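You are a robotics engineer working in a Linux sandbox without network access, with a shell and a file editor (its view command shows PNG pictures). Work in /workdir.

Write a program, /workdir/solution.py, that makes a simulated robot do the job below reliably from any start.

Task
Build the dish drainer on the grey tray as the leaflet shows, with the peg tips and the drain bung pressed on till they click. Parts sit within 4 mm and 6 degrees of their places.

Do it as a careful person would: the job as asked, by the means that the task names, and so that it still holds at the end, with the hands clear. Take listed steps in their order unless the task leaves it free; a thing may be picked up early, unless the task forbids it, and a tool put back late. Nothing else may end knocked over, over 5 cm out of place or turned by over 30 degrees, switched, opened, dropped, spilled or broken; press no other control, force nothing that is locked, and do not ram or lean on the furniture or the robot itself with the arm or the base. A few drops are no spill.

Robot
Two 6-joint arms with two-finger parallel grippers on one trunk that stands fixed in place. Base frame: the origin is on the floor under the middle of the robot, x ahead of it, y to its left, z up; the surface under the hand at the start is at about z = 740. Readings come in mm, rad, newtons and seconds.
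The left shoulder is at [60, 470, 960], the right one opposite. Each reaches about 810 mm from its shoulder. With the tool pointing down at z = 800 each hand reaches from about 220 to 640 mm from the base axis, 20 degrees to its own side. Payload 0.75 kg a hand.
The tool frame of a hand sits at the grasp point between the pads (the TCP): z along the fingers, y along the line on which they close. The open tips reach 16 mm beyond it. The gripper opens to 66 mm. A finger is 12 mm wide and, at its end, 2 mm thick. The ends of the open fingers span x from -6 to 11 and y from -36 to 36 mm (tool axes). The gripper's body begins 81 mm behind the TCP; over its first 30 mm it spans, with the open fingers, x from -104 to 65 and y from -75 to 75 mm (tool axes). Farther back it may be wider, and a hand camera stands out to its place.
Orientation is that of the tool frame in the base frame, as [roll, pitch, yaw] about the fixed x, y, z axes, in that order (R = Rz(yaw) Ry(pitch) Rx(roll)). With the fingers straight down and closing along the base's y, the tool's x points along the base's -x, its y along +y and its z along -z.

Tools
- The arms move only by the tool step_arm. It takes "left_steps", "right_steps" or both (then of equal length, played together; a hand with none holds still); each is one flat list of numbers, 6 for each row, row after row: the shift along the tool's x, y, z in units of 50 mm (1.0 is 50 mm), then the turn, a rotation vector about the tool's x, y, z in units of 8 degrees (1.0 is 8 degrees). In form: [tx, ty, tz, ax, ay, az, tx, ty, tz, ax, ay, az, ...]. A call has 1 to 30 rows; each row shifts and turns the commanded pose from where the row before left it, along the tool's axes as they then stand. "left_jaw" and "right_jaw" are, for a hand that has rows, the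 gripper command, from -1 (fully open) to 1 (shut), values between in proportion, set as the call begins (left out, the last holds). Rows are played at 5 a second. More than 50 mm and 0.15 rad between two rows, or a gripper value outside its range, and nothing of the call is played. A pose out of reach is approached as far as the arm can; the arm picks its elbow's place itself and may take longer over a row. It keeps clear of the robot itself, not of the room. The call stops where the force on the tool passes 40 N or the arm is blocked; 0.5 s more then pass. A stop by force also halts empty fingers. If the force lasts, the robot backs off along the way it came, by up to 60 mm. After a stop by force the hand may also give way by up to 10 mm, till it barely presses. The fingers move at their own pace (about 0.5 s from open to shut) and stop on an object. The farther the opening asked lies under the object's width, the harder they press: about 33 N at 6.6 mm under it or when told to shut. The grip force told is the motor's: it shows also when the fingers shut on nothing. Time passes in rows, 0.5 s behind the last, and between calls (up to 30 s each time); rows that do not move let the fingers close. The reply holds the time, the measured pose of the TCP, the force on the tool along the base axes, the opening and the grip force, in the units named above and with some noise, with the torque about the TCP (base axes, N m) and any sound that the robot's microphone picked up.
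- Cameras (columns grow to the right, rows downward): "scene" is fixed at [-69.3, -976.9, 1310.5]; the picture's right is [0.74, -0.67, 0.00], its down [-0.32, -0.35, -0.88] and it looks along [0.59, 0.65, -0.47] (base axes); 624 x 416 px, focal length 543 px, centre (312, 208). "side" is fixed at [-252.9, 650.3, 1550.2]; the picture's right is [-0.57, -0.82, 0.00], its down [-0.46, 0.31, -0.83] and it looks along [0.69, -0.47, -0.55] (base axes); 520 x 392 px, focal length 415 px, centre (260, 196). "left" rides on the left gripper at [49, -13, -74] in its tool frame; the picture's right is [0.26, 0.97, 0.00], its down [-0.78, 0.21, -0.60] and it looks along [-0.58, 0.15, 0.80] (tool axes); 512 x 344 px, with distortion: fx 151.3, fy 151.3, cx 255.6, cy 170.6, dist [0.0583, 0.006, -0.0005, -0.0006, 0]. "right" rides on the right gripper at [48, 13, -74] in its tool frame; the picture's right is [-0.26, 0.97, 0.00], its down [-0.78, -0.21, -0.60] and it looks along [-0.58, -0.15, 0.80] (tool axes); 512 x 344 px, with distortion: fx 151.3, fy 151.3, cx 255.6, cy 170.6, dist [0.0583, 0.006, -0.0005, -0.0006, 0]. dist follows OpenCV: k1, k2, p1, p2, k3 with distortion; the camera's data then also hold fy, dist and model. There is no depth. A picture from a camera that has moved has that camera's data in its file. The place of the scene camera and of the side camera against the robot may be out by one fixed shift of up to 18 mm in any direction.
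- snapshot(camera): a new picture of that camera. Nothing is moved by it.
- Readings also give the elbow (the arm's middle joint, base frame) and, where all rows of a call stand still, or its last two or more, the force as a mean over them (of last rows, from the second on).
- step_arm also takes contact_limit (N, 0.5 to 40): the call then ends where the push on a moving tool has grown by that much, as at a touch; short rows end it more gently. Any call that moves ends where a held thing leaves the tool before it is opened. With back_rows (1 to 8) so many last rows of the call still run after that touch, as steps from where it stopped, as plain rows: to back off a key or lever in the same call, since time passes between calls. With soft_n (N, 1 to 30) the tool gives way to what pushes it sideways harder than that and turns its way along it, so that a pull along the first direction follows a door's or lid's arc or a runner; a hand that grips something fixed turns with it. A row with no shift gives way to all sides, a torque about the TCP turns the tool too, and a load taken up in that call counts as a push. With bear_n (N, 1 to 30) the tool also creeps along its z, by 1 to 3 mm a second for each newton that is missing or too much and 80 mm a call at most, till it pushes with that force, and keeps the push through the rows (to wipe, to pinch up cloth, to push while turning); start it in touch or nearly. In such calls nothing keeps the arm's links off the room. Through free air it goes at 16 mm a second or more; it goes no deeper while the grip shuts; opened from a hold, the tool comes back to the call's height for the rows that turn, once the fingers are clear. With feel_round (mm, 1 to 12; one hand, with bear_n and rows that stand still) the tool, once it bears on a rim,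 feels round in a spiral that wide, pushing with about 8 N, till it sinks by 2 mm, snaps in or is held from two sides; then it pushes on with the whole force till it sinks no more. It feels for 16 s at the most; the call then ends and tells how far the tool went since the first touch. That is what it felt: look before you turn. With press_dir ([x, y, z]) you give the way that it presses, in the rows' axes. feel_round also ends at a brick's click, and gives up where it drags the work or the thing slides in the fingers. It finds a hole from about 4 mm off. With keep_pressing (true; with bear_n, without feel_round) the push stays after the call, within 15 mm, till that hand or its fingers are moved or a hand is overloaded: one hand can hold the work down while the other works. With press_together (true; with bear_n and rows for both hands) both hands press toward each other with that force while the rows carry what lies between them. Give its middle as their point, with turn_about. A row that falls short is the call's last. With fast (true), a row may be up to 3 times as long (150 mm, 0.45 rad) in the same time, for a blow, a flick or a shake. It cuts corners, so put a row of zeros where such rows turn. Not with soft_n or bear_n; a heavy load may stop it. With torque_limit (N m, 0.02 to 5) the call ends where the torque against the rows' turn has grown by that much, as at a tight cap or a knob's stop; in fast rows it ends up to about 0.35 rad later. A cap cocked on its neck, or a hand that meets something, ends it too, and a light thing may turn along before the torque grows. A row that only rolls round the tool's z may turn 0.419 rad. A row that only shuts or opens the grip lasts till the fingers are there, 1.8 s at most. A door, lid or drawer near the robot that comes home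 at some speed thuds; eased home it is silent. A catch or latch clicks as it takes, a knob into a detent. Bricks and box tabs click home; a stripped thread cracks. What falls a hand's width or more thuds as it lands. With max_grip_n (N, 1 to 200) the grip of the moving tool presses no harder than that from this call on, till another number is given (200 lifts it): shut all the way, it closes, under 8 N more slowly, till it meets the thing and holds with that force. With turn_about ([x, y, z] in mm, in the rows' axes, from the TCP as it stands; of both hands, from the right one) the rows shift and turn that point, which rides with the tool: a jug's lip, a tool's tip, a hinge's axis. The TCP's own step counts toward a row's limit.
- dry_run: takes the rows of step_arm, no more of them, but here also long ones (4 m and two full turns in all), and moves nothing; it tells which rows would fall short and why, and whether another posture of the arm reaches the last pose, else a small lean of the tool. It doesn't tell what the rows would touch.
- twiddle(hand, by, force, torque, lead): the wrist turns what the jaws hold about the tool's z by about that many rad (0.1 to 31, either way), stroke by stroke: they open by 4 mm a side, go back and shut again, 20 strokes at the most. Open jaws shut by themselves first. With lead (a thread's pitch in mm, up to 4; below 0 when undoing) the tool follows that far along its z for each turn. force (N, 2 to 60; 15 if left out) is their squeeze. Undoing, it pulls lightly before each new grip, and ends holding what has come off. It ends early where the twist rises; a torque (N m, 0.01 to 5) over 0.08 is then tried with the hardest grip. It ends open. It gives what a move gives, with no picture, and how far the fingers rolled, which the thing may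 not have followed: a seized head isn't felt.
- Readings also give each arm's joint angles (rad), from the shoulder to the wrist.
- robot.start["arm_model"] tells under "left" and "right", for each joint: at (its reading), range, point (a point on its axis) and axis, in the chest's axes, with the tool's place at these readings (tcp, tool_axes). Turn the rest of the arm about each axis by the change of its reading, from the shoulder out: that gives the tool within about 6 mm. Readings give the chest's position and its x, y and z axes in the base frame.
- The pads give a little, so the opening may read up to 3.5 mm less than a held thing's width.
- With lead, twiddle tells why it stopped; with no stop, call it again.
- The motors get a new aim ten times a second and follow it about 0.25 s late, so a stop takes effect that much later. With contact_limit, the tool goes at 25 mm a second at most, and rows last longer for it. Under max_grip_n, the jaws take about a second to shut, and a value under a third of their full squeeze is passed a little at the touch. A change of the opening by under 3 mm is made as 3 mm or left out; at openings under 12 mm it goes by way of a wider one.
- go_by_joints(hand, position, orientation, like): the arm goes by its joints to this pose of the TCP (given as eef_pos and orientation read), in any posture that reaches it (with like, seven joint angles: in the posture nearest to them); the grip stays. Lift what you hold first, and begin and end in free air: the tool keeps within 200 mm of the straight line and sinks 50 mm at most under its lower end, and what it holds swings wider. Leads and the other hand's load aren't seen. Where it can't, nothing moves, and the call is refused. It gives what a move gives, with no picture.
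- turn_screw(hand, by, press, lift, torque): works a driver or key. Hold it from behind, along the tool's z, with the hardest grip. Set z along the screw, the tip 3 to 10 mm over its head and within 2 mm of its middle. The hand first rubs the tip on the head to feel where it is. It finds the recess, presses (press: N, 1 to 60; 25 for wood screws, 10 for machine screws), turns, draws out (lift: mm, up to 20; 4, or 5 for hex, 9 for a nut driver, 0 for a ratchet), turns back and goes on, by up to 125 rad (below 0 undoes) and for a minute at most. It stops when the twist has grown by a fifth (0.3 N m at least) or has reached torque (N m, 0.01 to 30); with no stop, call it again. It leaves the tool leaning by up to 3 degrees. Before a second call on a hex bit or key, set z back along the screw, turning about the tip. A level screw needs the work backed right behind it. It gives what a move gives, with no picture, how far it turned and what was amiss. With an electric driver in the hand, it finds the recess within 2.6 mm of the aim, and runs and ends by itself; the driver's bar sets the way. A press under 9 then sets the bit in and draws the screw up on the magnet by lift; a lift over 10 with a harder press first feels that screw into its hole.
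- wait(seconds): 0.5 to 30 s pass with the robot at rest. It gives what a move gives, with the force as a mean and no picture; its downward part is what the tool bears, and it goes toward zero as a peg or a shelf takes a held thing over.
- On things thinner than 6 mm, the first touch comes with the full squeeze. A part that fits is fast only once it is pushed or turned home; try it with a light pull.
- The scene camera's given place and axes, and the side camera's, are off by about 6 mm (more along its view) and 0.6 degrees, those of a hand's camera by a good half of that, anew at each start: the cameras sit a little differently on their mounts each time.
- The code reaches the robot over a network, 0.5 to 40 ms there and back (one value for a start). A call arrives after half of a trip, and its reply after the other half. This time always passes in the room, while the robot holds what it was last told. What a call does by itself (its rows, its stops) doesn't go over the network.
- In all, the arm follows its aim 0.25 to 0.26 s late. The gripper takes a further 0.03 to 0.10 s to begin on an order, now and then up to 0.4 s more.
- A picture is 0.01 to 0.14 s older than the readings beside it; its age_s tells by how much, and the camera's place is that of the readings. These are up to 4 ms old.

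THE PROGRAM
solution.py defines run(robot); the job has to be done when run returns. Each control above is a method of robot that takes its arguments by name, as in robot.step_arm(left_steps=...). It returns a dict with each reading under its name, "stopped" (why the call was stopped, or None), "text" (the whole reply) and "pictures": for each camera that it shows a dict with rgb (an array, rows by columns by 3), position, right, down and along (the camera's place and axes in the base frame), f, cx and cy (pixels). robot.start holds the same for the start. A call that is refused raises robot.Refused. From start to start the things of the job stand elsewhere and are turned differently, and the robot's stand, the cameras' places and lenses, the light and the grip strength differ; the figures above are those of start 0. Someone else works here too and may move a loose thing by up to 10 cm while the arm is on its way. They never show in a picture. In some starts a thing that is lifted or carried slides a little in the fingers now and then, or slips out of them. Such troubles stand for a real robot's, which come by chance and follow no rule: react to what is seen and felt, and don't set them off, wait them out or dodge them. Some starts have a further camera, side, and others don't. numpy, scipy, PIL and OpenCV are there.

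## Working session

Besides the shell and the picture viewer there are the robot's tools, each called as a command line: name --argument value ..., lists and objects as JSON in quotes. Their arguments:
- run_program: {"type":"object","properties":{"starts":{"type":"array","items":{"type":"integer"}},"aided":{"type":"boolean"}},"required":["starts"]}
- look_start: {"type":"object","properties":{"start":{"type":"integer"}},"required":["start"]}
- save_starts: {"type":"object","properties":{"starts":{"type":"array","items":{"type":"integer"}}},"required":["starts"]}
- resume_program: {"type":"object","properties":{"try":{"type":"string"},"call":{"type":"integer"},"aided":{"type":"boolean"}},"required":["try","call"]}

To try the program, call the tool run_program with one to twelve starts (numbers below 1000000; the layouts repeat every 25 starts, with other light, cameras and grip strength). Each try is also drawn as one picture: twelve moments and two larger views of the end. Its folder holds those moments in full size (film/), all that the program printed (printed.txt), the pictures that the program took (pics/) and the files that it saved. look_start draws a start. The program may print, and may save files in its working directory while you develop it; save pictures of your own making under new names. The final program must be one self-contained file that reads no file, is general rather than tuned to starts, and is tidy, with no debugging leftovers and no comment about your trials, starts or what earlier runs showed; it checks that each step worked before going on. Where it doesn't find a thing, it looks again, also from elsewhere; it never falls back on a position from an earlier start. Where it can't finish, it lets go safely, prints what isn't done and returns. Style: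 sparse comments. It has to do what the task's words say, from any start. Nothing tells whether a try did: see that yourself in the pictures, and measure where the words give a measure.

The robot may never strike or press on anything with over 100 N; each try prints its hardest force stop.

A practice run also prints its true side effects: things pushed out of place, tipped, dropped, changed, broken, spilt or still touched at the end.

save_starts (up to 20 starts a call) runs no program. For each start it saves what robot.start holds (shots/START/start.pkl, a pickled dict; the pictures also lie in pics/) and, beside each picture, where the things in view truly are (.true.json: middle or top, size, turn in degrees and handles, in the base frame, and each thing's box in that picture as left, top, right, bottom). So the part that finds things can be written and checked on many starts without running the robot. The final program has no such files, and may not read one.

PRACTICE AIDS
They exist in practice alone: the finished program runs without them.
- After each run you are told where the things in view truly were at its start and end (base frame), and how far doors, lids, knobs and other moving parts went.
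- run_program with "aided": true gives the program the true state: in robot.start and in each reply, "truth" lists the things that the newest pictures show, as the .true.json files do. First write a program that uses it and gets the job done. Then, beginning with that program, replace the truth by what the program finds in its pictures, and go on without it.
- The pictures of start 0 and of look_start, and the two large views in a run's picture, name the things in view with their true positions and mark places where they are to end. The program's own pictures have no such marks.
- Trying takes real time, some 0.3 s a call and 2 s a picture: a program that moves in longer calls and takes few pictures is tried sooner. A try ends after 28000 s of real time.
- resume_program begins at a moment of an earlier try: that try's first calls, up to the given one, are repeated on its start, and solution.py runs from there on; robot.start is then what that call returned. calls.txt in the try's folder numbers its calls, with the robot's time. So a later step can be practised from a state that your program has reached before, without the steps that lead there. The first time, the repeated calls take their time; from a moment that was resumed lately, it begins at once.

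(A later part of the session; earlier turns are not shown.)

```bash
cd /workdir; cat dev/src/a_*.py dev/src/b_*.py dev/src/c_*.py
```

```text
"""Builds the dish drainer: rails, hoops, pegs, tips, bung, cup and strainer, in the leaflet's order.

The hand cameras are matched against models of the parts. One filter keeps the poses of all things
and the errors of both arms, so every grasp and fit is aimed by what the last picture showed.
Lengths are in mm and angles in rad.
"""
import contextlib
import copy
import functools
import itertools
from types import SimpleNamespace

import cv2
import numpy as np
from scipy.spatial import ConvexHull
from scipy.spatial.transform import Rotation

EX, EY, EZ = np.eye(3)
DEG = np.pi / 180
TABLE_Z, MAT_Z = 740.0, 750.0
inv = np.linalg.inv


def dot(a, b):
    return np.einsum('...i,...i->...', a, b)


def norm(v):
    return np.sqrt(dot(v, v))


def unit(v):
    return v / np.maximum(norm(v), 1e-9)[..., None]


def cross(a, b):
    return a[..., [1, 2, 0]] * b[..., [2, 0, 1]] - a[..., [2, 0, 1]] * b[..., [1, 2, 0]]


def pose(p=(0, 0, 0), turn=(0, 0, 0)):
    """Poses from positions and rotation vectors, single or stacked."""
    p, turn = np.asarray(p, float), np.array(turn, float)
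    T = np.zeros(max(p.shape[:-1], turn.shape[:-1]) + (4, 4))
    T[..., :3, :3] = cv2.Rodrigues(turn)[0] if turn.ndim == 1 else Rotation.from_rotvec(turn).as_matrix()
    T[..., :3, 3] = p
    T[..., 3, 3] = 1
    return T


def from_axes(p, *axes):
    T = pose(p)
    u, _, v = np.linalg.svd(np.column_stack(axes))
    T[:3, :3] = u @ v
    return T


def spin(turn, about=(0, 0, 0)):
    T = pose(about, turn)
    T[..., :3, 3] -= T[..., :3, :3] @ about
    return T


def rotvec(T):
    return Rotation.from_matrix(T[..., :3, :3]).as_rotvec()


def carry(T, points):
    return points @ np.swapaxes(T[..., :3, :3], -1, -2) + (T[..., None, :3, 3] if T.ndim > 2 else T[:3, 3])


def offset(a, b):
    """The shift and the turn that lead from pose a to pose b."""
    return b[:3, 3] - a[:3, 3], rotvec(b @ inv(a))


def blend(a, b, share):
    shift, turn = offset(a, b)
    return pose(shift * share) @ spin(turn * share, a[:3, 3]) @ a


def screw(axes, through):
    """Twists (velocity at the origin, then spin) of unit turns about the axes, as columns."""
    return np.vstack([cross(through, axes).T, axes.T])
FULL = 2 * np.pi
ANY, BRIGHT, DARK, WARM, PALE, COOL, GREEN, RED, LIT = range(9)
TINTS = np.array([[0, 0, 0], [1, 1, 1], [-1, -1, -1], [3, 1, -4], [4, 2.5, -1.5], [-1, -2, 3], [-3, 3, 0], [3, -3, 0]], np.float32) / 3


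class Shape:
    """The edges of a thing that show in a picture, and the solids that hide what lies behind it.

    A mark is a point on an edge: place, direction, the two faces' normals, radius (on a rod's outline),
    length, and how the inside differs in colour across a crease and across the outline (LIT: the upper face is brighter).
    """

    def __init__(self, tint):
        self.tint, self.marks, self.rods = tint, np.zeros((0, 16)), np.zeros((0, 7))
        self.hulls, self.corners, self.probes = [], [], np.zeros((0, 4))

    @property
    def middle(self):
        return (self.probes[:, :3].min(0) + self.probes[:, :3].max(0)) / 2

    @property
    def size(self):
        return np.ptp(self.probes[:, :3], axis=0).max()

    def probe(self, a, b, radius, spacing):
        """Balls along a line, by which the thing's distance from others is taken."""
        points = np.linspace(a, b, int(norm(b - a) / spacing) + 2)
        self.probes = np.unique(np.vstack([self.probes, np.c_[points, np.full(len(points), radius)].round(2)]), axis=0)

    def mark(self, points, along, face, other, radius, length, crease, outline):
        columns = [np.broadcast_to(v, points.shape) for v in (points, along, face, other)]
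        rest = np.tile([radius, length, crease, self.tint if outline is None else outline], (len(points), 1))
        self.marks = np.vstack([self.marks, np.hstack(columns + [rest])])

    def line(self, a, b, face, other, count, crease=ANY, outline=None):
        a, b = np.array(a, float), np.array(b, float)
        along = unit(np.cross(face, other))
        share = (np.arange(count)[:, None] + 0.5) / count
        self.mark(a + (b - a) * share, along, face, other, 0, norm(b - a) / count, crease, outline)

    def ring(self, centre, radius, count, up=1, wall=1, crease=BRIGHT, outline=None, arc=(0, 2 * np.pi)):
        """A round edge of a face that looks up or down; its wall looks outward (1) or inward (-1)."""
        angle = arc[0] + (np.arange(count) + 0.5) / count * (arc[1] - arc[0])
        out = np.c_[np.cos(angle), np.sin(angle), np.zeros(count)]
        other = out if wall > 0 else EZ * up
        self.mark(centre + radius * out, np.cross(EZ * up, out * wall), EZ * up, other, 0,
                  radius * (arc[1] - arc[0]) / count, crease, outline)

    def rod(self, a, b, radius, count, outline=None):
        a, b = np.array(a, float), np.array(b, float)
        self.rods = np.vstack([self.rods, np.r_[a, b, radius]])
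        if radius < 6.5 and norm(b - a) > 8:
            self.probe(a + unit(b - a) * radius, b - unit(b - a) * radius, radius, 5)
        else:
            for angle in np.linspace(0, FULL, int(radius / 2) + 5, endpoint=False):
                out = radius * np.array([np.cos(angle), np.sin(angle), 0])
                self.probe(a + out, b + out, 0, 20)
        for side in (1, -1) if count else ():
            points = a + (b - a) * (np.arange(count)[:, None] + 0.5) / count
            self.mark(points, side * unit(b - a), 0, 0, radius, norm(b - a) / count, ANY, outline)

    def hull(self, corners, spacing=20):
        corners = np.array(corners, float)
        planes = np.unique(ConvexHull(corners).equations.round(4), axis=0)
        self.corners.append(corners)
        self.hulls.append(planes)
        touching = np.abs(corners @ planes[:, :3].T + planes[:, 3]) < 0.05
        for i, j in itertools.combinations(range(len(corners)), 2):
            if (touching[i] & touching[j]).sum() > 1:
                self.probe(corners[i], corners[j], 0, spacing)

    def box(self, low, high, counts):
        self.hull(list(itertools.product(*zip(low, high))))
        for (i, j, k), si, sj in itertools.product(((2, 1, 0), (2, 0, 1), (0, 1, 2)), (0, 1), (0, 1)):
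            a = np.array(low, float)
            a[i], a[j] = (low, high)[si][i], (low, high)[sj][j]
            b = a.copy()
            b[k] = high[k]
            self.line(a, b, np.eye(3)[i] * (2 * si - 1), np.eye(3)[j] * (2 * sj - 1), counts[k], LIT)

    def rounded(self, low, high, radius, z, counts, **style):
        (x0, y0), (x1, y1) = np.add(low, radius), np.subtract(high, radius)
        corners = np.array([(x1, y1, z), (x0, y1, z), (x0, y0, z), (x1, y0, z)], float)
        for i, out in enumerate((EY, -EX, -EY, EX)):
            self.ring(corners[i], radius, 4, arc=(i * np.pi / 2, (i + 1) * np.pi / 2), **style)
            self.line(corners[i] + out * radius, corners[(i + 1) % 4] + out * radius, EZ, out, counts[i % 2], **style)


class D:
    floor, rim_z, rim_x, rim_y, rim_r = 5, 15, 160, 110, 17.4
    pin_r, pin_top, pin_z, pin_h = 4.2, 3, 17, 22
    hx, hy0, hy1, hp, py, pp = -36, -76, 20, 104, 80, 118
    ring_x, ring_y, ring_r, ring_ri, ring_z = 118, -58, 32.2, 28.7, 18
    boss_x, boss_y, boss_r, boss_ri, boss_z = 122, 28, 8, 4, 13.3
    pinhole, hole, peghole = 4.63, 3.2, 6.2
    ho_x0, ho_x1, ho_y, ho_z = -147.4, 64.8, 104, 22
    mat_x0, mat_x1, mat_y0, mat_y1 = -250.3, 77.5, -749, 129.5
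    hoop_w, hoop_z, hoop_c, hoop_r = 48, 88, 23.3, 3
    peg_r, peg_top = 6, 5.2
    tip_r, tip_z, tip_r1, tip_r2, tip_ri, peg_h = 10, 11.4, 10, 8, 6.3, 117.3
    cup_ri, str_t, str_r, knob_r, knob_z, knob_z2 = 25, 4, 3.9, 8.1, 78.7, 87.6
    bung_r, bung_z, bung_r2, bung_h, bung_ri = 12, 11, 5.9, 21.2, 8.3
    fax, faz, fbx, fbz, ffx, ffy, fox, foy, fay = 4.7, 16.4, -4.7, 14.7, -29.4, 7.6, 16.8, 24.3, 2.3


def tray_shape():
    s = Shape(COOL)
    s.rounded((-D.rim_x, -D.rim_y), (D.rim_x, D.rim_y), D.rim_r, D.rim_z, (50, 34), crease=BRIGHT)
    s.hull(list(itertools.product((-156, 156), (-106, 106), (0, D.floor))))
    pins = [(D.hx + g * D.hp, y) for g in (-1, 1) for y in (D.hy0, D.hy1)] + [(g * D.pp, D.py) for g in (-1, 1)]
    for x, y in pins:
        s.rod((x, y, D.floor), (x, y, D.pin_z), D.pin_r, 5, ANY)
        s.ring((x, y, D.pin_h), D.pin_top, 10, outline=BRIGHT)
    s.ring((D.ring_x, D.ring_y, D.ring_z), D.ring_r, 60, outline=BRIGHT)
    s.ring((D.ring_x, D.ring_y, D.ring_z), D.ring_ri, 56, wall=-1)
    s.ring((D.boss_x, D.boss_y, D.boss_z), D.boss_r, 20, outline=BRIGHT)
    s.ring((D.boss_x, D.boss_y, D.boss_z), D.boss_ri, 12, wall=-1)
    s.probes = np.vstack([s.probes, s.marks[:, :4] * [1, 1, 1, 0]])
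    return s


def rail_shape(tint, length, width, height, holes):
    s = Shape(tint)
    s.box((-length / 2, -width / 2, 0), (length / 2, width / 2, height), (50, 5, 4))
    for x, radius in holes:
        s.ring((x, 0, height), radius, 14, wall=-1)
    return s


def bench_shape(mat, holder):
    """The green mat, the packing block on it, or both; from the middle of the hoops."""
    s = Shape(PALE)
    if mat:
        s.rounded((D.mat_x0, D.mat_y0), (D.mat_x1, D.mat_y1), 15, 0, (55, 145), crease=BRIGHT, outline=GREEN)
    if holder:
        s.box((D.ho_x0, -D.ho_y, 0), (D.ho_x1, D.ho_y, D.ho_z), (40, 40, 4))
    return s


def hoop_shape():
    s = Shape(ANY)
    bend = [(D.hoop_w - D.hoop_c * (1 - np.cos(a)), D.hoop_z - D.hoop_c * (1 - np.sin(a))) for a in np.linspace(0, np.pi / 2, 5)]
    half = [(D.hoop_w, 0)] + bend
    path = half + [(-x, z) for x, z in half[::-1]]
    for (x0, z0), (x1, z1) in zip(path, path[1:]):
        s.rod((x0, 0, z0), (x1, 0, z1), D.hoop_r, 24 if np.hypot(x1 - x0, z1 - z0) > 20 else 4)
    for x in (-D.hoop_w, D.hoop_w):
        s.ring((x, 0, 0), D.hoop_r, 8, up=-1, crease=ANY)
    return s


def stack_shape(tint, *steps):
    """A round thing from its steps: bottom, top, and the radius at each of the two."""
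    s = Shape(tint)
    for z0, z1, r0, r1 in steps:
        count, inner = int(r0 * 1.2) + 16, ANY if z0 else None
        s.rod((0, 0, z0), (0, 0, z1), (r0 + r1) / 2, int((z1 - z0) / 3) + 1, inner)
        s.ring((0, 0, z0), r0, count, up=-1, crease=LIT, outline=inner)
        s.ring((0, 0, z1), r1, count, crease=LIT, outline=inner)
    return s


def finger_shape(side):
    """From the pad's plane; it looks toward -y if side is 1."""
    s, flip = Shape(DARK), np.array([1, side, 1])
    tip, heel, back, knee = np.array([(D.fax, 0, D.faz), (D.fbx, 0, D.fbz), (D.ffx, D.ffy, -60), (D.fox, D.foy, -38)]) * flip
    thick = EY * side * D.fay
    s.hull([tip, heel, back, knee, tip + thick, heel + thick, flip * (18.7, 5.7, -40), flip * (-20, 25, -60)])
    s.hull([flip * (x, y, z) for x, z in ((18.7, -39), (25, -44), (27.5, -51), (25, -58), (19.5, -61), (-19, -60)) for y in (6, 24)])
    s.hull([flip * c for c in itertools.product((-20, 19.5), (7, 25), (-81, -60))])
    for a, b, out, count in ((tip + thick, blend_points(tip + thick, knee, 0.55), EY * side + EX, 16), (tip, heel, EZ, 4),
                             (heel, blend_points(heel, back, 0.85), -EX - EY * side, 20)):
        eye = np.array([48, -side * 20, -74]) - a
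        along = unit(b - a) * np.sign(np.cross(b - a, eye) @ out)
        s.mark(a + (b - a) * (np.arange(count)[:, None] + 0.5) / count, along, unit(eye), unit(eye), 0, norm(b - a) / count, DARK, DARK)
    return s


def blocks_shape(spacing, *blocks):
    s = Shape(ANY)
    for spans in blocks:
        s.hull(list(itertools.product(*spans)), spacing)
    return s


def room_shape():
    """The table, the mat and the leaflet, from the middle of the hoops."""
    s = blocks_shape(1e4, ((-330, 600), (-1200, 1200), (-60, TABLE_Z - MAT_Z)), ((D.mat_x0, D.mat_x1), (D.mat_y0, D.mat_y1), (-20, 0)))
    s.hull([(x, y, z) for x, z in ((115, -10), (400, -10), (255, 280), (400, 280)) for y in (-480, 50)], 1e4)
    return s


def blend_points(a, b, share):
    return a + (b - a) * share


def make_shapes():
    cup = stack_shape(COOL, (0, 72, 28, 28))
    cup.ring((0, 0, 72), D.cup_ri, 40, wall=-1)
    tip = stack_shape(RED, (0, D.tip_z, D.tip_r, D.tip_r), (D.tip_z, 16, D.tip_r1, D.tip_r2))
    tip.ring((0, 0, 0), D.tip_ri, 20, up=-1, wall=-1)
    bung = stack_shape(DARK, (0, D.bung_z, D.bung_r, D.bung_r), (D.bung_z, D.bung_h, D.bung_r2, D.bung_r2))
    bung.ring((0, 0, 0), D.bung_ri, 20, up=-1, wall=-1)
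    return {
        'bench': bench_shape(True, True), 'mat': bench_shape(True, False), 'holder': bench_shape(False, True),
        'tray': tray_shape(), 'hoop': hoop_shape(), 'cup': cup, 'tip': tip, 'bung': bung,
        'hoop rail': rail_shape(PALE, 230, 22, 22, [(x, D.hole) for x in range(-85, 86, 34)] + [(x, D.pinhole) for x in (-D.hp, D.hp)]),
        'peg rail': rail_shape(WARM, 260, 26, 24, [(x, D.peghole) for x in (-85, 0, 85)] + [(x, D.pinhole) for x in (-D.pp, D.pp)]),
        'peg': stack_shape(ANY, (0, D.peg_h, D.peg_r, D.peg_r)),
        'strainer': stack_shape(ANY, (0, D.str_t, 24, 24), (D.str_t, D.knob_z, D.str_r, D.str_r), (D.knob_z, D.knob_z2, D.knob_r, D.knob_r)),
        'finger+': finger_shape(1), 'finger-': finger_shape(-1), 'room': room_shape(),
        'stand': blocks_shape(1e4, ((-200, 195), (-660, 660), (600, 840))),
        'forearm': blocks_shape(40, ((-42, 42), (-45, 45), (-30, 300))),
        'palm': blocks_shape(25, ((-36, 27), (-78, 78), (-120, -79)), ((-110, -30), (-28, 28), (-160, -100)),
                             ((20, 68), (-32, 32), (-100, -65)), ((-42, 42), (-45, 45), (-245, -120)))}


SHAPES = make_shapes()


def placed(kind, T, margin=0):
    return SimpleNamespace(T=T, shape=SHAPES[kind], margin=margin)


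def hand_parts(opening, T=np.eye(4), margin=0):
    return [placed(kind, T @ pose(EY * side * opening / 2), margin) for kind, side in (('palm', 0), ('finger+', 1), ('finger-', -1))]
SWELL = 0.3  # pixels by which blur and light can make a thing look stouter or slimmer
USUAL = {'mat': 0.78, 'holder': 0.72, 'tray': 0.66, 'hoop rail': 0.78, 'peg rail': 0.78, 'hoop': 0.54, 'peg': 0.58,
         'tip': 0.72, 'bung': 0.6, 'cup': 0.7, 'strainer': 0.6, 'finger+': 0.8, 'finger-': 0.8}


def outline(marks, eye, up):
    """Where the marks lie as seen from the eye, their outward directions, their tints and how plainly they face it."""
    points, along, radius = marks[:, :3], marks[:, 3:6], marks[:, 12]
    sight = eye[..., None, :] - points
    across = sight - along * dot(sight, along)[..., None]
    slants = np.array([dot(unit(sight), marks[:, k:k + 3]) for k in (6, 9)])
    first, second = slants > 0.04
    plain = np.where((slants > 0.04) & (slants < 0.15), 0.3, 1).prod(0)
    lean, across = np.minimum(radius / np.maximum(norm(across), 1e-6), 1)[..., None], unit(across)
    points = points + radius[:, None] * (across * lean + cross(along, across) * np.sqrt(1 - lean ** 2))
    along = np.where((first | (radius > 0))[..., None], along, -along)
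    tint = np.where(first & second, marks[:, 14], marks[:, 15]).astype(int)
    light = first * (up @ marks[:, 6:9].T) - second * (up @ marks[:, 9:12].T)
< truncated lines 328-398 >
... explained pixels struck out."""
        result = copy.copy(self)
        result.camera, result.clear = Fixture(ground, self.camera.T), self.clear.copy()
        result.fingers = [placed(finger.kind, finger.T, finger.margin) for finger in self.fingers]
        result.clear[tuple(explained.round().astype(int).T[::-1])] = 0
        for finger in self.fingers:
            for corners in finger.shape.corners:
                points = carry(inv(self.camera.T) @ finger.T, (corners[:, None] + corners).reshape(-1, 3) / 2)
                outline_pixels = cv2.convexHull(self.project(points[points[:, 2] > 5]).clip(-999, 999).astype(np.int32))
                cv2.fillConvexPoly(result.clear, outline_pixels, 0)
        result.clear = cv2.erode(result.clear, np.ones((7, 7), np.uint8))
        return result

    def project(self, points):
        """Pixels of points given in the camera's frame."""
        depth = np.maximum(points[..., 2], 1e-3)
        x, y = np.clip(points[..., 0] / depth, -4, 4), np.clip(points[..., 1] / depth, -4, 4)
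        r = x * x + y * y
        k1, k2, p1, p2, _ = self.lens.tolist()
        gain = 1 + r * (k1 + r * k2) + 2 * p1 * y + 2 * p2 * x
        (fx, fy), (cx, cy) = self.focal.tolist(), self.centre.tolist()
        return np.stack([(x * gain + p2 * r) * fx + cx, (y * gain + p1 * r) * fy + cy], -1)

    def contains(self, pixels):
        found = cv2.remap(self.clear, np.array(pixels, np.float32, ndmin=3), None, cv2.INTER_NEAREST) if pixels.size else np.zeros(0)
        return found.reshape(pixels.shape[:-1]) > 0

    def trace(self, marks, relative):
        """Marks of a thing at poses relative to the camera: points, pixels, outward normals, weights and tints."""
        eye = -dot(np.swapaxes(relative[..., :3, :3], -1, -2), relative[..., None, :3, 3])
        points, along, tint, facing = outline(marks, eye, self.camera.T[2, :3] @ relative[..., :3, :3])
        seen = carry(relative, points)
        pixels = self.project(seen)
        step = (self.project(carry(relative, points + along * 0.1)) - pixels) * 10
        weight = np.minimum(norm(step) * marks[:, 13] / 3, 1) * facing * (self.contains(pixels) & (seen[..., 2] > 8))
        return seen, pixels, unit(step)[..., ::-1] * [-1, 1], weight, tint

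    def pushes(self, seen, pixels, normals):
        """How far outward the marks move in the picture for a shift along each of the camera's axes."""
        return np.stack([dot(self.project(seen + axis * 0.05) - pixels, normals) / 0.05 for axis in np.eye(3)], 1)

    def nearest_edges(self, pixels, normals, tint, spread):
        """For each mark: how far outward the likeliest edge lies, and its strength."""
        reach = np.ceil(2.5 * spread.max()) + 1
        steps = np.arange(-reach, reach + 0.1, 0.5)
        grid = pixels[:, None] + normals[:, None] * steps[:, None]
        sideways = (normals[:, ::-1] * [-0.9, 0.9])[:, None]
        profile = sum(cv2.remap(smoothed(self), (grid + k * sideways).astype(np.float32), None, cv2.INTER_CUBIC,
                                borderMode=cv2.BORDER_REPLICATE) for k in (-1, 0, 1)) / 3
        change, steps = profile[:, 2:] - profile[:, :-2], steps[1:-1]
        size = norm(change)
        worth = edge_strength(change / (profile[:, 1:-1] + 40), tint[:, None])
        worth[:, 1:-1] *= (size[:, 1:-1] >= size[:, :-2]) & (size[:, 1:-1] > size[:, 2:])
        best = np.argmax((worth * np.exp(-0.5 * (steps / spread[:, None]) ** 2))[:, 1:-1], axis=1) + 1
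        rows = np.arange(len(best))
        a, b, c = (size[rows, best + k] for k in (-1, 0, 1))
        return steps[best] + 0.25 * np.clip((a - c) / np.minimum(a - 2 * b + c, -1e-6), -1, 1), worth[rows, best]

    def response(self, pixels, normals, tint, blur):
        """Edge strength right at the pixels, in the picture blurred so far."""
        gx, gy = (cv2.remap(g, pixels.astype(np.float32), None, cv2.INTER_LINEAR) for g in slopes(self, blur))
        nx, ny = normals[..., :1].astype(np.float32), normals[..., 1:].astype(np.float32)
        across, along = gx * nx + gy * ny, gx * ny - gy * nx
        return edge_strength(across, tint) / (1 + 4 * dot(along, along) / (dot(across, across) + 1e-9))

    def votes(self, kind, T, shifts, blur):
        """The summed edge strength of a thing at pose T, for each shift, and how much of it showed."""
        back, shape = inv(self.camera.T), SHAPES[kind]
        seen, pixels, normals, weight, tint = self.trace(shape.marks[::2], back @ T)
        shown = (weight > 0) & ~hidden(0 * EZ, seen, [placed(kind, back @ T, -0.3)])
        if not shown.any():
            return np.zeros(len(shifts)), 0
        centre = carry(T, shape.middle)
        moves = self.project(carry(back, centre + shifts)) - self.project(carry(back, centre))
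        return self.response(pixels[shown] + moves[:, None], normals[shown], tint[shown], blur) @ weight[shown], weight[shown].sum()


class Fixture:
    """A pose that goes with a frame and has no errors of its own."""

    def __init__(self, parent, T):
        self.parent, self.local, self.twists = parent, inv(parent.T) @ T, parent.twists

    @property
    def T(self):
        return self.parent.T @ self.local


class Frame:
    """A pose in a parent frame, with six error states in the map: shifts and turns about a pivot."""
    shape, margin = None, -0.3

    def __init__(self, chart, parent, local, sigma):
        self.chart, self.states = chart, chart.allot(6)
        self.attach(parent, local, sigma)

    def attach(self, parent, local, sigma, pivot=None):
        self.parent, self.local = parent, local
        self.pivot = np.zeros(3) if pivot is None else carry(inv(local), np.asarray(pivot, float))
        self.chart.reset(self.states, sigma)

    @property
    def T(self):
        return self.local if self.parent is None else self.parent.T @ self.local

    def twists(self):
        """The frame's twist in the world for each state of the map."""
        if self.parent is None:
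            result, axes = np.zeros((6, len(self.chart.cov))), np.eye(3)
        else:
            result, axes = self.parent.twists(), self.parent.T[:3, :3].T
        result[:3, self.states[:3]] = axes.T
        result[:, self.states[3:]] = screw(axes, carry(self.T, self.pivot))
        return result

    def correct(self, change):
        move = spin(change[3:], carry(self.local, self.pivot))
        move[:3, 3] += change[:3]
        self.local = move @ self.local

    def loosen(self, sigma):
        self.chart.cov[self.states, self.states] += np.square(sigma)


class Thing(Frame):
    def __init__(self, chart, kind, parent, local, sigma):
        super().__init__(chart, parent, local, sigma)
        self.kind, self.shape = kind, SHAPES[kind]
        self.match = self.shown = 0
        self.lost, self.level = False, 1
        chart.things.append(self)


class Chart:
    """The map: frames, their joint covariance, and how a picture corrects them."""

    def __init__(self):
        self.cov, self.owners, self.things = np.zeros((0, 0)), [], []
        self.random = np.random.default_rng(0)

    def allot(self, count):
        first = len(self.cov)
        self.cov = np.pad(self.cov, (0, count))
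        return np.arange(first, first + count)

    def reset(self, states, sigma):
        self.cov[states, :] = self.cov[:, states] = 0
        self.cov[states, states] = np.square(sigma)

    def shift(self, change):
        for owner in self.owners + self.things:
            if change[owner.states].any():
                owner.correct(change[owner.states])

    def save(self):
        return self.cov.copy(), [(owner, dict(vars(owner))) for owner in self.owners + self.things]

    def restore(self, saved):
        self.cov = saved[0].copy()
        for owner, values in saved[1]:
            vars(owner).update(values)

    def register(self, view, things, good=0.85, least=0.62, tries=3):
        """Fits things whose common place in the picture is unsure; keeps the best of some tries, if any will do."""
        before = best = self.save()
        for attempt in range(tries + 1):
            self.restore(before)
            self.fit(view, things, self.search(view, things, 700 * attempt) if attempt else None, (4, 3, 2, 1.5, 1.2, 1, 1))
            if quality(things) > least:
                best, least = self.save(), quality(things) + 0.02
            if least > good:
                break
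        self.restore(best)
        return best is not before

    def relative_twists(self, view, thing):
        """How the thing moves in the camera's frame with each state."""
        back = inv(view.camera.T)
        adjoint = np.zeros((6, 6))
        adjoint[:3, :3] = adjoint[3:, 3:] = back[:3, :3]
        adjoint[:3, 3:] = cross(back[:3, 3], back[:3, :3].T).T
        return adjoint @ (thing.twists() - view.camera.twists())

    def visible(self, view, things):
        """For each thing, the marks that should show."""
        camera = view.camera.T
        traces = [view.trace(t.shape.marks, inv(camera) @ t.T) for t in things]
        points = np.vstack([tr[0][tr[3] > 0] for tr in traces])
        owner = np.concatenate([np.full((tr[3] > 0).sum(), t.margin > 0) for t, tr in zip(things, traces)])
        covered = np.zeros(len(points), bool)
        solid = [t for t in self.things if t.margin < 0 and (t in things or not t.lost)]
        covered[~owner] = hidden(camera[:3, 3], carry(camera, points[~owner]), solid + view.fingers + view.blockers)
        covered[owner] = hidden(camera[:3, 3], carry(camera, points[owner]), solid)
        result, first = {}, 0
        for thing, tr in zip(things, traces):
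            marks = thing.shape.marks[tr[3] > 0]
            result[thing], first = marks[~covered[first:first + len(marks)]], first + len(marks)
        return result

    def search(self, view, things, count=1200):
        """Moves the things together to where their edges agree best, as far as their uncertainty allows."""
        camera = inv(view.camera.T)
        traces = [view.trace(m, camera @ t.T) for t, m in self.visible(view, things).items()]
        seen, pixels, normals, weight, tint = (np.concatenate(x) for x in zip(*traces))
        if len(seen) < 12 or weight.sum() < 3:
            return
        pick = self.random.choice(len(seen), min(160, (weight > 0).sum()), replace=False, p=weight / weight.sum())
        twists, middle = self.relative_twists(view, things[0]), seen[pick].mean(0)
        twists[:3] += cross(twists[3:].T, middle).T
        cov = twists @ self.cov @ twists.T + np.diag([1e-4] * 3 + [1e-9] * 3)
        root = np.linalg.cholesky(cov)

        def place(draws):
            moves = draws @ root.T
            return view.project(carry(np.float32(pose(moves[:, :3] + middle, moves[:, 3:])), np.float32(seen[pick] - middle)))

        draws = self.random.normal(size=(count, 6))
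        spread = np.median(norm(place(draws[:30]) - pixels[pick]))
        for blur in (5, 3.5, 2.4, 1.6, 1.1, 0.8, 0.8):
            if blur > max(0.6 * spread, 1.1):
                continue
            at = place(draws)
            score = np.where(view.contains(at), view.response(at, normals[pick], tint[pick], blur), 0.25).mean(1)
            best = draws[np.argsort(0.004 * dot(draws, draws) - score)[:count // 40]]
            parents = best[self.random.integers(len(best), size=(2, count // 2))]
            draws = parents[0] + self.random.normal(size=(count // 2, 1)) * 0.25 * (parents[1] - parents[0])
            draws += self.random.normal(size=draws.shape) * self.random.uniform(0.2, 1.5, (len(draws), 1)) * min(blur / spread, 0.6)
            draws[:len(best)] = best
        moved = self.cov @ twists.T @ np.linalg.solve(cov, root @ best[0])
        self.shift(moved)
        return moved

    def fit(self, view, things=None, moved=None, spreads=(2.5, 2, 1.5, 1.2, 1, 1), keep=True):
        """Corrects the map by the picture's edges. Each thing is told how much of it showed and matched."""
        things = self.things if things is None else things
        moved = np.zeros(len(self.cov)) if moved is None else moved
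        for turn, spread in enumerate(spreads):
            if turn in (0, len(spreads) - 2):
                for thing in things:
                    thing.match = thing.shown = 0
                shown = {t: m for t, m in self.visible(view, things).items() if len(m) > 5}
                if not shown:
                    return
                twists = np.array([self.relative_twists(view, t) for t in shown])
                active = np.flatnonzero(twists.any(axis=(0, 1)))
                twists, size, cov = twists[..., active], len(active), self.cov[:, active]
            camera = inv(view.camera.T)
            traces = [view.trace(m, camera @ t.T) for t, m in shown.items()]
            seen, pixels, normals, weight, tint = (np.concatenate(x) for x in zip(*traces))
            gap, strength = view.nearest_edges(pixels, normals, tint, np.full(len(pixels), spread))
            push = view.pushes(seen, pixels, normals)
            rows = np.hstack([push, cross(seen, push)])
            ends = np.cumsum([0] + [len(m) for m in shown.values()])
            change = np.zeros(len(moved))
            for _ in range(2):
                info, pull = np.zeros((size, size)), np.zeros(size)
                for thing, A, a, b in zip(shown, twists, ends, ends[1:]):
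                    J, w = rows[a:b], weight[a:b]
                    miss = gap[a:b] - J @ (A @ change[active])
                    thing.shown, ways = w.sum(), w[:, None] * shown[thing][:, 3:6] ** 2
                    ways *= (ways.sum(0) + 3) ** -0.5
                    thing.match = (strength[a:b] * np.exp(-(miss / 0.9) ** 2)) @ ways.sum(1) / max(ways.sum(), 1e-6)
                    w = w * strength[a:b] / (1 + (miss / (0.7 * spread)) ** 2) ** 2 / 0.8 ** 2
                    weighted = (J - w @ J / (w.sum() + SWELL ** -2)).T * w
                    own = weighted @ J
                    slack = np.hstack([np.eye(6, 3) * 0.15, screw(np.eye(3), seen[a:b].mean(0)) * 0.001])
                    damp = inv(np.eye(6) + own @ slack @ slack.T)
                    info += A.T @ (damp @ own) @ A
                    pull += A.T @ (damp @ weighted @ gap[a:b])
                shrink = np.eye(size) + info @ cov[active]
                change = cov @ np.linalg.solve(shrink, pull + info @ moved[active]) - moved
            self.shift(change)
            moved = moved + change
        if keep:
            drop = cov @ np.linalg.solve(shrink, info) @ cov.T
            self.cov = self.cov - (drop + drop.T) / 2


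def moved_marks(marks, T):
    result = marks.copy()
    result[:, :3] = carry(T, marks[:, :3])
    result[:, 3:12] = (marks[:, 3:12].reshape(-1, 3, 3) @ T[:3, :3].T).reshape(-1, 9)
    return result


def quality(things):
    """How well the things matched, where 1 is usual."""
    return sum(t.match * t.shown / (USUAL[t.kind] * t.level) for t in things) / (sum(t.shown for t in things) + 3)
```

```bash
cd /workdir; sed -n 15,95p dev/src/c_*.py; cat dev/src/d_*.py dev/src/e_*.py
```

```text
    points = points + radius[:, None] * (across * lean + cross(along, across) * np.sqrt(1 - lean ** 2))
    along = np.where((first | (radius > 0))[..., None], along, -along)
    tint = np.where(first & second, marks[:, 14], marks[:, 15]).astype(int)
    light = first * (up @ marks[:, 6:9].T) - second * (up @ marks[:, 9:12].T)
    tint = np.where(tint == LIT, BRIGHT * (light > 0.4) + DARK * (light < -0.4), tint)
    tint[(tint == PALE) & (np.abs(light) < 0.7)] = WARM
    return points, along, tint, plain * (first | second | ((radius > 0) & (lean[..., 0] < 0.85)))


def hidden(eye, points, things):
    """Which points have a solid between them and the eye."""
    far = norm(points - eye)
    rays = (points - eye) / far[:, None]
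    result = np.zeros(len(points), bool)
    rods = [np.zeros((0, 8))]
    if not len(points):
        return result
    for thing in things:
        T, grow = thing.T, thing.margin
        for planes in thing.shape.hulls:
            normals = planes[:, :3] @ T[:3, :3].T
            height = normals @ (eye - T[:3, 3]) + planes[:, 3] - grow
            rate = normals @ rays.T + 1e-9
            meets = -height[:, None] / rate
            enter = np.where(rate < 0, meets, 0).max(0)
            result |= (enter < np.where(rate > 0, meets, 1e9).min(0)) & (enter < far - 0.5)
        own = thing.shape.rods
        if len(own):
            rods.append(np.hstack([carry(T, own[:, :3]), carry(T, own[:, 3:6]), own[:, 6:] * (1, 0) + grow]))
    rods = np.vstack(rods)
    length, axis = norm(rods[:, 3:6] - rods[:, :3]), unit(rods[:, 3:6] - rods[:, :3])
    height = dot(eye - rods[:, :3], axis)
    aside = eye - rods[:, :3] - axis * height[:, None]
    rate, b = rays @ axis.T + 1e-9, rays @ aside.T
    a = 1 - rate * rate + 1e-9
    root = b * b - a * (dot(aside, aside) - rods[:, 6] ** 2)
    i, j = np.nonzero(root > 0)
    a, b, root = a[i, j], b[i, j], np.sqrt(root[i, j])
    ends = np.array([-rods[j, 7] - height[j], length[j] + rods[j, 7] - height[j]]) / rate[i, j]
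    enter, leave = np.maximum((-b - root) / a, ends.min(0)), np.minimum((root - b) / a, ends.max(0))
    result[i[(enter < leave) & (leave > 0) & (enter < far[i] - 0.5)]] = True
    return result


def edge_strength(change, tint):
    """From 0 to 1: how much a relative change of colour, going outward, is like the expected edge."""
    size = np.sqrt(np.abs(2 * dot(change, change) - 5 * dot(change, TINTS[BRIGHT]) ** 2))
    agrees = np.clip(0.5 - dot(change, TINTS[tint]) / (0.25 * size + 0.004), 0.1, 1)
    return size ** 2 / (size ** 2 + 0.035 ** 2) * np.where(tint == ANY, np.float32(0.8), agrees)


@functools.lru_cache(4)
def smoothed(view):
    return cv2.GaussianBlur(view.rgb.astype(np.float32), (0, 0), 0.55)


@functools.lru_cache(4)
def slopes(view, blur):
    soft = cv2.GaussianBlur(np.log(smoothed(view) + 40), (0, 0), blur)
    return [cv2.Sobel(soft, cv2.CV_32F, i, 1 - i, ksize=1, scale=0.2 + 0.25 * blur) for i in (1, 0)]


class View:
    """One picture; its camera is a frame of the map."""

    def __init__(self, picture, camera):
        self.camera, self.rgb = camera, picture['rgb']
        self.focal = np.array([picture['f'], picture.get('fy', picture['f'])])
        self.centre = np.array([picture['cx'], picture['cy']])
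        self.lens = np.array(picture.get('dist', np.zeros(5)), float)
        self.clear = np.pad(np.ones(np.subtract(self.rgb.shape[:2], 6), np.uint8), 3)
        self.fingers, self.blockers = [], []

    def frozen(self, ground, explained):
        """The same picture, with the camera fixed to the ground and with the fingers and the explained pixels struck out."""
        result = copy.copy(self)
        result.camera, result.clear = Fixture(ground, self.camera.T), self.clear.copy()
        result.fingers = [placed(finger.kind, finger.T, finger.margin) for finger in self.fingers]
        result.clear[tuple(explained.round().astype(int).T[::-1])] = 0
        for finger in self.fingers:
            for corners in finger.shape.corners:
JOINTS = [0, 1, 3, 4, 5, 6]


def about(axis, angle):
    """Stacked turns about the y axis (1) or the z axis (2)."""
    T = np.zeros(np.shape(angle) + (4, 4)) + np.eye(4)
    i, j = (axis + 1) % 3, (axis + 2) % 3
    T[..., i, i] = T[..., j, j] = np.cos(angle)
    T[..., j, i] = np.sin(angle)
    T[..., i, j] = -T[..., j, i]
    return T


def read_pose(reply, hand):
    return pose(reply[hand + '_eef_pos'], Rotation.from_euler('xyz', reply[hand + '_orientation']).as_rotvec())


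class Links:
    """An arm's geometry. Its joints turn about z, y, y, z, y and z."""

    def __init__(self, start, hand):
        model = start['arm_model'][hand]
        at, axes, limits, points = (np.array(model[key])[JOINTS] for key in ('at', 'axis', 'range', 'point'))
        shoulder, elbow, wrist = points[[1, 2, 4]]
        self.signs = np.sign([axes[0, 2], 1, 1, axes[3] @ (wrist - elbow), 1, axes[5] @ (model['tcp'] - wrist)])
        self.low, self.high = np.sort(limits * self.signs[:, None]).T
        self.shoulder = shoulder + np.round(start['chest position'], -1)
        self.upper = (elbow - shoulder) @ (about(2, at[0] * self.signs[0]) @ about(1, at[1]))[:3, :3] * [1, 0, 1]
        self.fore, self.palm = norm(wrist - elbow), norm(model['tcp'] - wrist)
        self.steps = pose([self.shoulder, 0 * EZ, self.upper, EZ * self.fore, 0 * EZ, 0 * EZ])

    def chain(self, q):
        """The frames of the six joints and of the tool."""
        frames = [np.eye(4)]
        for i, axis in enumerate((2, 1, 1, 2, 1, 2)):
            frames.append(frames[-1] @ self.steps[i] @ about(axis, q[..., i]))
        return np.stack(frames[1:] + [frames[-1] @ pose(EZ * self.palm)], -3)

    def tool(self, q):
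        return self.chain(q)[..., 6, :, :]

    def twists(self, q):
        frames = self.chain(q)
        return screw(frames[range(6), :3, (2, 1, 1, 2, 1, 2)], frames[:6, :3, 3])

    def jacobian(self, q):
        """Speed of the TCP and spin of the tool for each joint."""
        result = self.twists(q)
        result[:3] += np.cross(result[3:].T, self.tool(q)[:3, 3]).T
        return result

    def solve(self, T):
        """Joint angles for tool poses, with the elbow up; the elbow is straight where the arm falls short."""
        way = T[..., :3, 3] - T[..., :3, 2] * self.palm - self.shoulder
        length, kink = norm(self.upper), np.arctan2(self.upper[0], self.upper[2])
        bend = np.arccos(np.clip((dot(way, way) - length ** 2 - self.fore ** 2) / (2 * length * self.fore), -1, 1))
        waist = np.arctan2(way[..., 1], way[..., 0])
        lift = np.arctan2(norm(way[..., :2]), way[..., 2]) - kink
        lift = lift - np.arctan2(self.fore * np.sin(bend), length + self.fore * np.cos(bend))
        R = about(1, -lift - bend - kink) @ about(2, -waist) @ T
        return np.stack([waist, lift, bend + kink, np.arctan2(R[..., 1, 2], R[..., 0, 2]),
                         np.arccos(np.clip(R[..., 2, 2], -1, 1)), np.arctan2(R[..., 2, 1], -R[..., 2, 0])], -1)

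    def refine(self, q, T):
        """Coarse joint readings, refined by the finer reading of the pose."""
        weight = np.array([10] * 3 + [1500] * 3)
        rows = np.vstack([self.jacobian(q) * weight[:, None], np.eye(6) * 400])
        return q + np.linalg.lstsq(rows, np.r_[np.r_[offset(self.tool(q), T)] * weight, np.zeros(6)], rcond=None)[0]

    def angles(self, reply, hand):
        return self.refine(np.array(reply[hand + '_joint angles'])[JOINTS] * self.signs, read_pose(reply, hand))

    def weight_torques(self, q):
        """Roughly what the links' weight does at each joint, in N m."""
        frames = self.chain(q)
        points, axes = frames[:, :3, 3], frames[range(6), :3, (2, 1, 1, 2, 1, 2)]
        middles = np.array([points[1] + points[2], points[2] + points[4], 1.2 * points[4] + 0.8 * points[6]]) / 2
        borne = (np.arange(6)[:, None] < [2, 4, 6]) * [0.8, 1.0, 1.0] * 9.81e-3
        return (borne * np.cross(middles - points[:6, None], axes[:, None])[..., 2]).sum(1)
def lying(kind, turn):
    """The pose in which a thing, turned so, touches a surface at height 0."""
    T = pose(turn=turn)
    marks, probes = moved_marks(SHAPES[kind].marks, T), SHAPES[kind].probes
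    lowest = min(marks[:, 2].min(), (carry(T, probes[:, :3])[:, 2] - probes[:, 3]).min())
    middle = (marks[:, :3].min(0) + marks[:, :3].max(0)) / 2
    return pose((-middle[0], -middle[1], -lowest)) @ T


RESTS = {kind: [(lying(kind, EX * tilt * DEG), span) for tilt, span in ways] for kind, ways in {
    'tray': [(0, FULL)], 'hoop rail': [(0, np.pi), (90, np.pi)], 'peg rail': [(0, np.pi), (90, np.pi)],
    'hoop': [(90, FULL)], 'peg': [(90, np.pi)], 'tip': [(0, 0), (180, 0), (90, FULL)], 'bung': [(0, 0), (180, 0), (90, FULL)],
    'cup': [(0, 0), (90, FULL)], 'strainer': [(0, 0), (100.5, FULL)]}.items()}
RESTS.update(bench=[(pose(), 30 * DEG)], holder=[(lying('holder', 0 * EX), 90 * DEG)])
SNAPPING = ('tip', 'bung')
ROUND = SNAPPING + ('cup', 'strainer')
LEANS = {kind: [(pose(turn=EZ * yaw) @ lying(kind, EX * tilt * DEG), 0.04 * (tilt > 0) + 0.2 * (tilt > 120 and kind not in SNAPPING))
                for tilt in range(0, 181, 15) for yaw in np.linspace(0, FULL, int(23 * np.sin(tilt * DEG)) + 1, endpoint=False)]
         for kind in ROUND}
UNSEEN = 30
CHROMA = (np.eye(3) - 1 / 3) * np.sqrt(2) + 1 / (3 * np.sqrt(3))


def from_above(kind, rest, count):
    """Some of the edges that a thing at rest shows from above: points, outward bearings and tints."""
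    marks, eye = SHAPES[kind].marks, np.array([1.0, 2, 1e4])
    points, along, tint, facing = outline(moved_marks(marks, rest), eye, EZ)
    shown = (facing > 0) & (np.abs(along[:, 2]) < 0.5) & ~hidden(eye, points, [placed(kind, rest, -0.3)])
    ways = (shown * np.sqrt(marks[:, 13]))[:, None] * along[:, :2] ** 2
    share = np.cumsum(ways @ ways.sum(0) ** -0.5)
    pick = np.searchsorted(share, (np.arange(count) + 0.5) / count * share[-1])
    return points[pick], np.arctan2(-along[pick, 0], along[pick, 1]), np.where('rail' in kind, BRIGHT, tint[pick])


class Mosaic:
    """The edges of some frozen views, laid on level planes, in which things are sought."""

    def __init__(self, views, low, high, cell=2.5):
        self.views, self.cell, self.layers, self.guesses = views, cell, {}, {}
        self.grid = np.moveaxis(np.mgrid[low[0]:high[0]:cell, low[1]:high[1]:cell], 0, -1).astype(np.float32)

    def layer(self, z):
        """At each cell: the edges' mean doubled direction, their mean change of colour, and if it was seen."""
        if z not in self.layers:
            points = np.dstack([self.grid, np.full(self.grid.shape[:2], z, np.float32)])
            total, weights = np.zeros(points.shape[:2] + (14,), np.float32), np.zeros(points.shape[:2], np.float32)
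            for view in self.views:
                seen = carry(inv(view.camera.T).astype(np.float32), points)
                pixels = view.project(seen).astype(np.float32)
                weight = cv2.remap(view.clear, pixels, None, cv2.INTER_NEAREST) * (seen[..., 2] > 20)
                if not weight.any():
                    continue
                weight = weight / (dot(seen, seen) / (view.focal[0] * (view.camera.T[2, 3] - z)) + 1) ** 3
                flat = cv2.remap(np.log(smoothed(view) + 40) @ CHROMA.astype(np.float32), pixels, None, cv2.INTER_LINEAR)
                flat = cv2.GaussianBlur(flat, (0, 0), 0.6)
                gx, gy = (cv2.Sobel(flat, cv2.CV_32F, i, 1 - i, scale=1 / 8) for i in (0, 1))
                xx, yy = dot(gx, gx)[..., None], dot(gy, gy)[..., None]
                faint, bold = (1 / np.sqrt(xx + yy + floor ** 2) for floor in (0.03, 0.2))
                total += np.dstack([(xx - yy) * faint ** 2, 2 * dot(gx, gy)[..., None] * faint ** 2,
                                    gx * faint, gy * faint, gx * bold, gy * bold]) * weight[..., None]
                weights += weight
            self.layers[z] = np.moveaxis(total * 127 / (weights[..., None] + 1e-9), -1, 0).round().astype(np.int8, order='C'), weights > 0
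        return self.layers[z]

    def response(self, z, bearing, tint):
        """From 0 to 255 at each cell: how much it is like an edge with that outward bearing and tint."""
        fields, seen = self.layer(z)

        def mixed(first, weights):
            return sum(field * np.float32(weight / 127) for field, weight in zip(fields[first:], weights))

        strength = np.maximum(mixed(0, [np.cos(2 * bearing), np.sin(2 * bearing)]), 0)
        agrees = mixed(8 if tint == RED else 2, -np.outer([np.cos(bearing), np.sin(bearing)], unit(TINTS[tint] @ CHROMA)).ravel())
        strength = agrees if tint == RED else strength * (0.8 if tint == ANY else np.clip(0.55 + 1.5 * agrees, 0.1, 1))
        return np.where(seen, np.uint8(strength.clip(0, 1) * 255), np.uint8(UNSEEN))

    def seek(self, kind, rest, span, floor, count, allowed=1):
        """The likeliest poses of a thing that lies so on a surface at that height, with their scores."""
        points, bearings, tints = from_above(kind, rest, 120 if kind in ('tray', 'bench') else 56)
        radius = norm(points[:, :2]).max()
        pad, (rows, columns) = int(radius / self.cell) + 2, self.grid.shape[:2]
        heights = np.round((points[:, 2] + floor) / 4) * 4
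        best, best_yaw, maps = np.zeros((rows, columns), np.float32), np.zeros((rows, columns), np.float32), {}
        for yaw in np.linspace(-span / 2, span / 2, int(span * radius / self.cell / 1.3) + 1, endpoint=False):
            cells = np.round(carry(pose(turn=EZ * yaw), points)[:, :2] / self.cell).astype(int) + pad
            total = np.zeros((rows, columns), np.uint16)
            for (i, j), z, sector, tint in zip(cells, heights, np.round((bearings + yaw) / FULL * 24) % 24, tints):
                if (z, sector, tint) not in maps:
                    maps[z, sector, tint] = np.pad(self.response(z, sector * FULL / 24, tint), pad, constant_values=UNSEEN)
                total += maps[z, sector, tint][i:i + rows, j:j + columns]
            best_yaw[total > best] = yaw
            np.maximum(best, total, out=best)
        best *= allowed / np.float32(255 * len(points))
        found = []
        for _ in range(count):
            i, j = np.unravel_index(best.argmax(), best.shape)
            found.append((best[i, j], pose((*self.grid[i, j], floor), EZ * best_yaw[i, j]) @ rest))
            near = (self.grid - self.grid[i, j]) @ about(2, best_yaw[i, j])[:2, :2]
            best[(np.abs(near) < np.maximum(np.abs(points[:, :2]).max(0) * 0.6, 12)).all(-1)] = 0
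        return found
```

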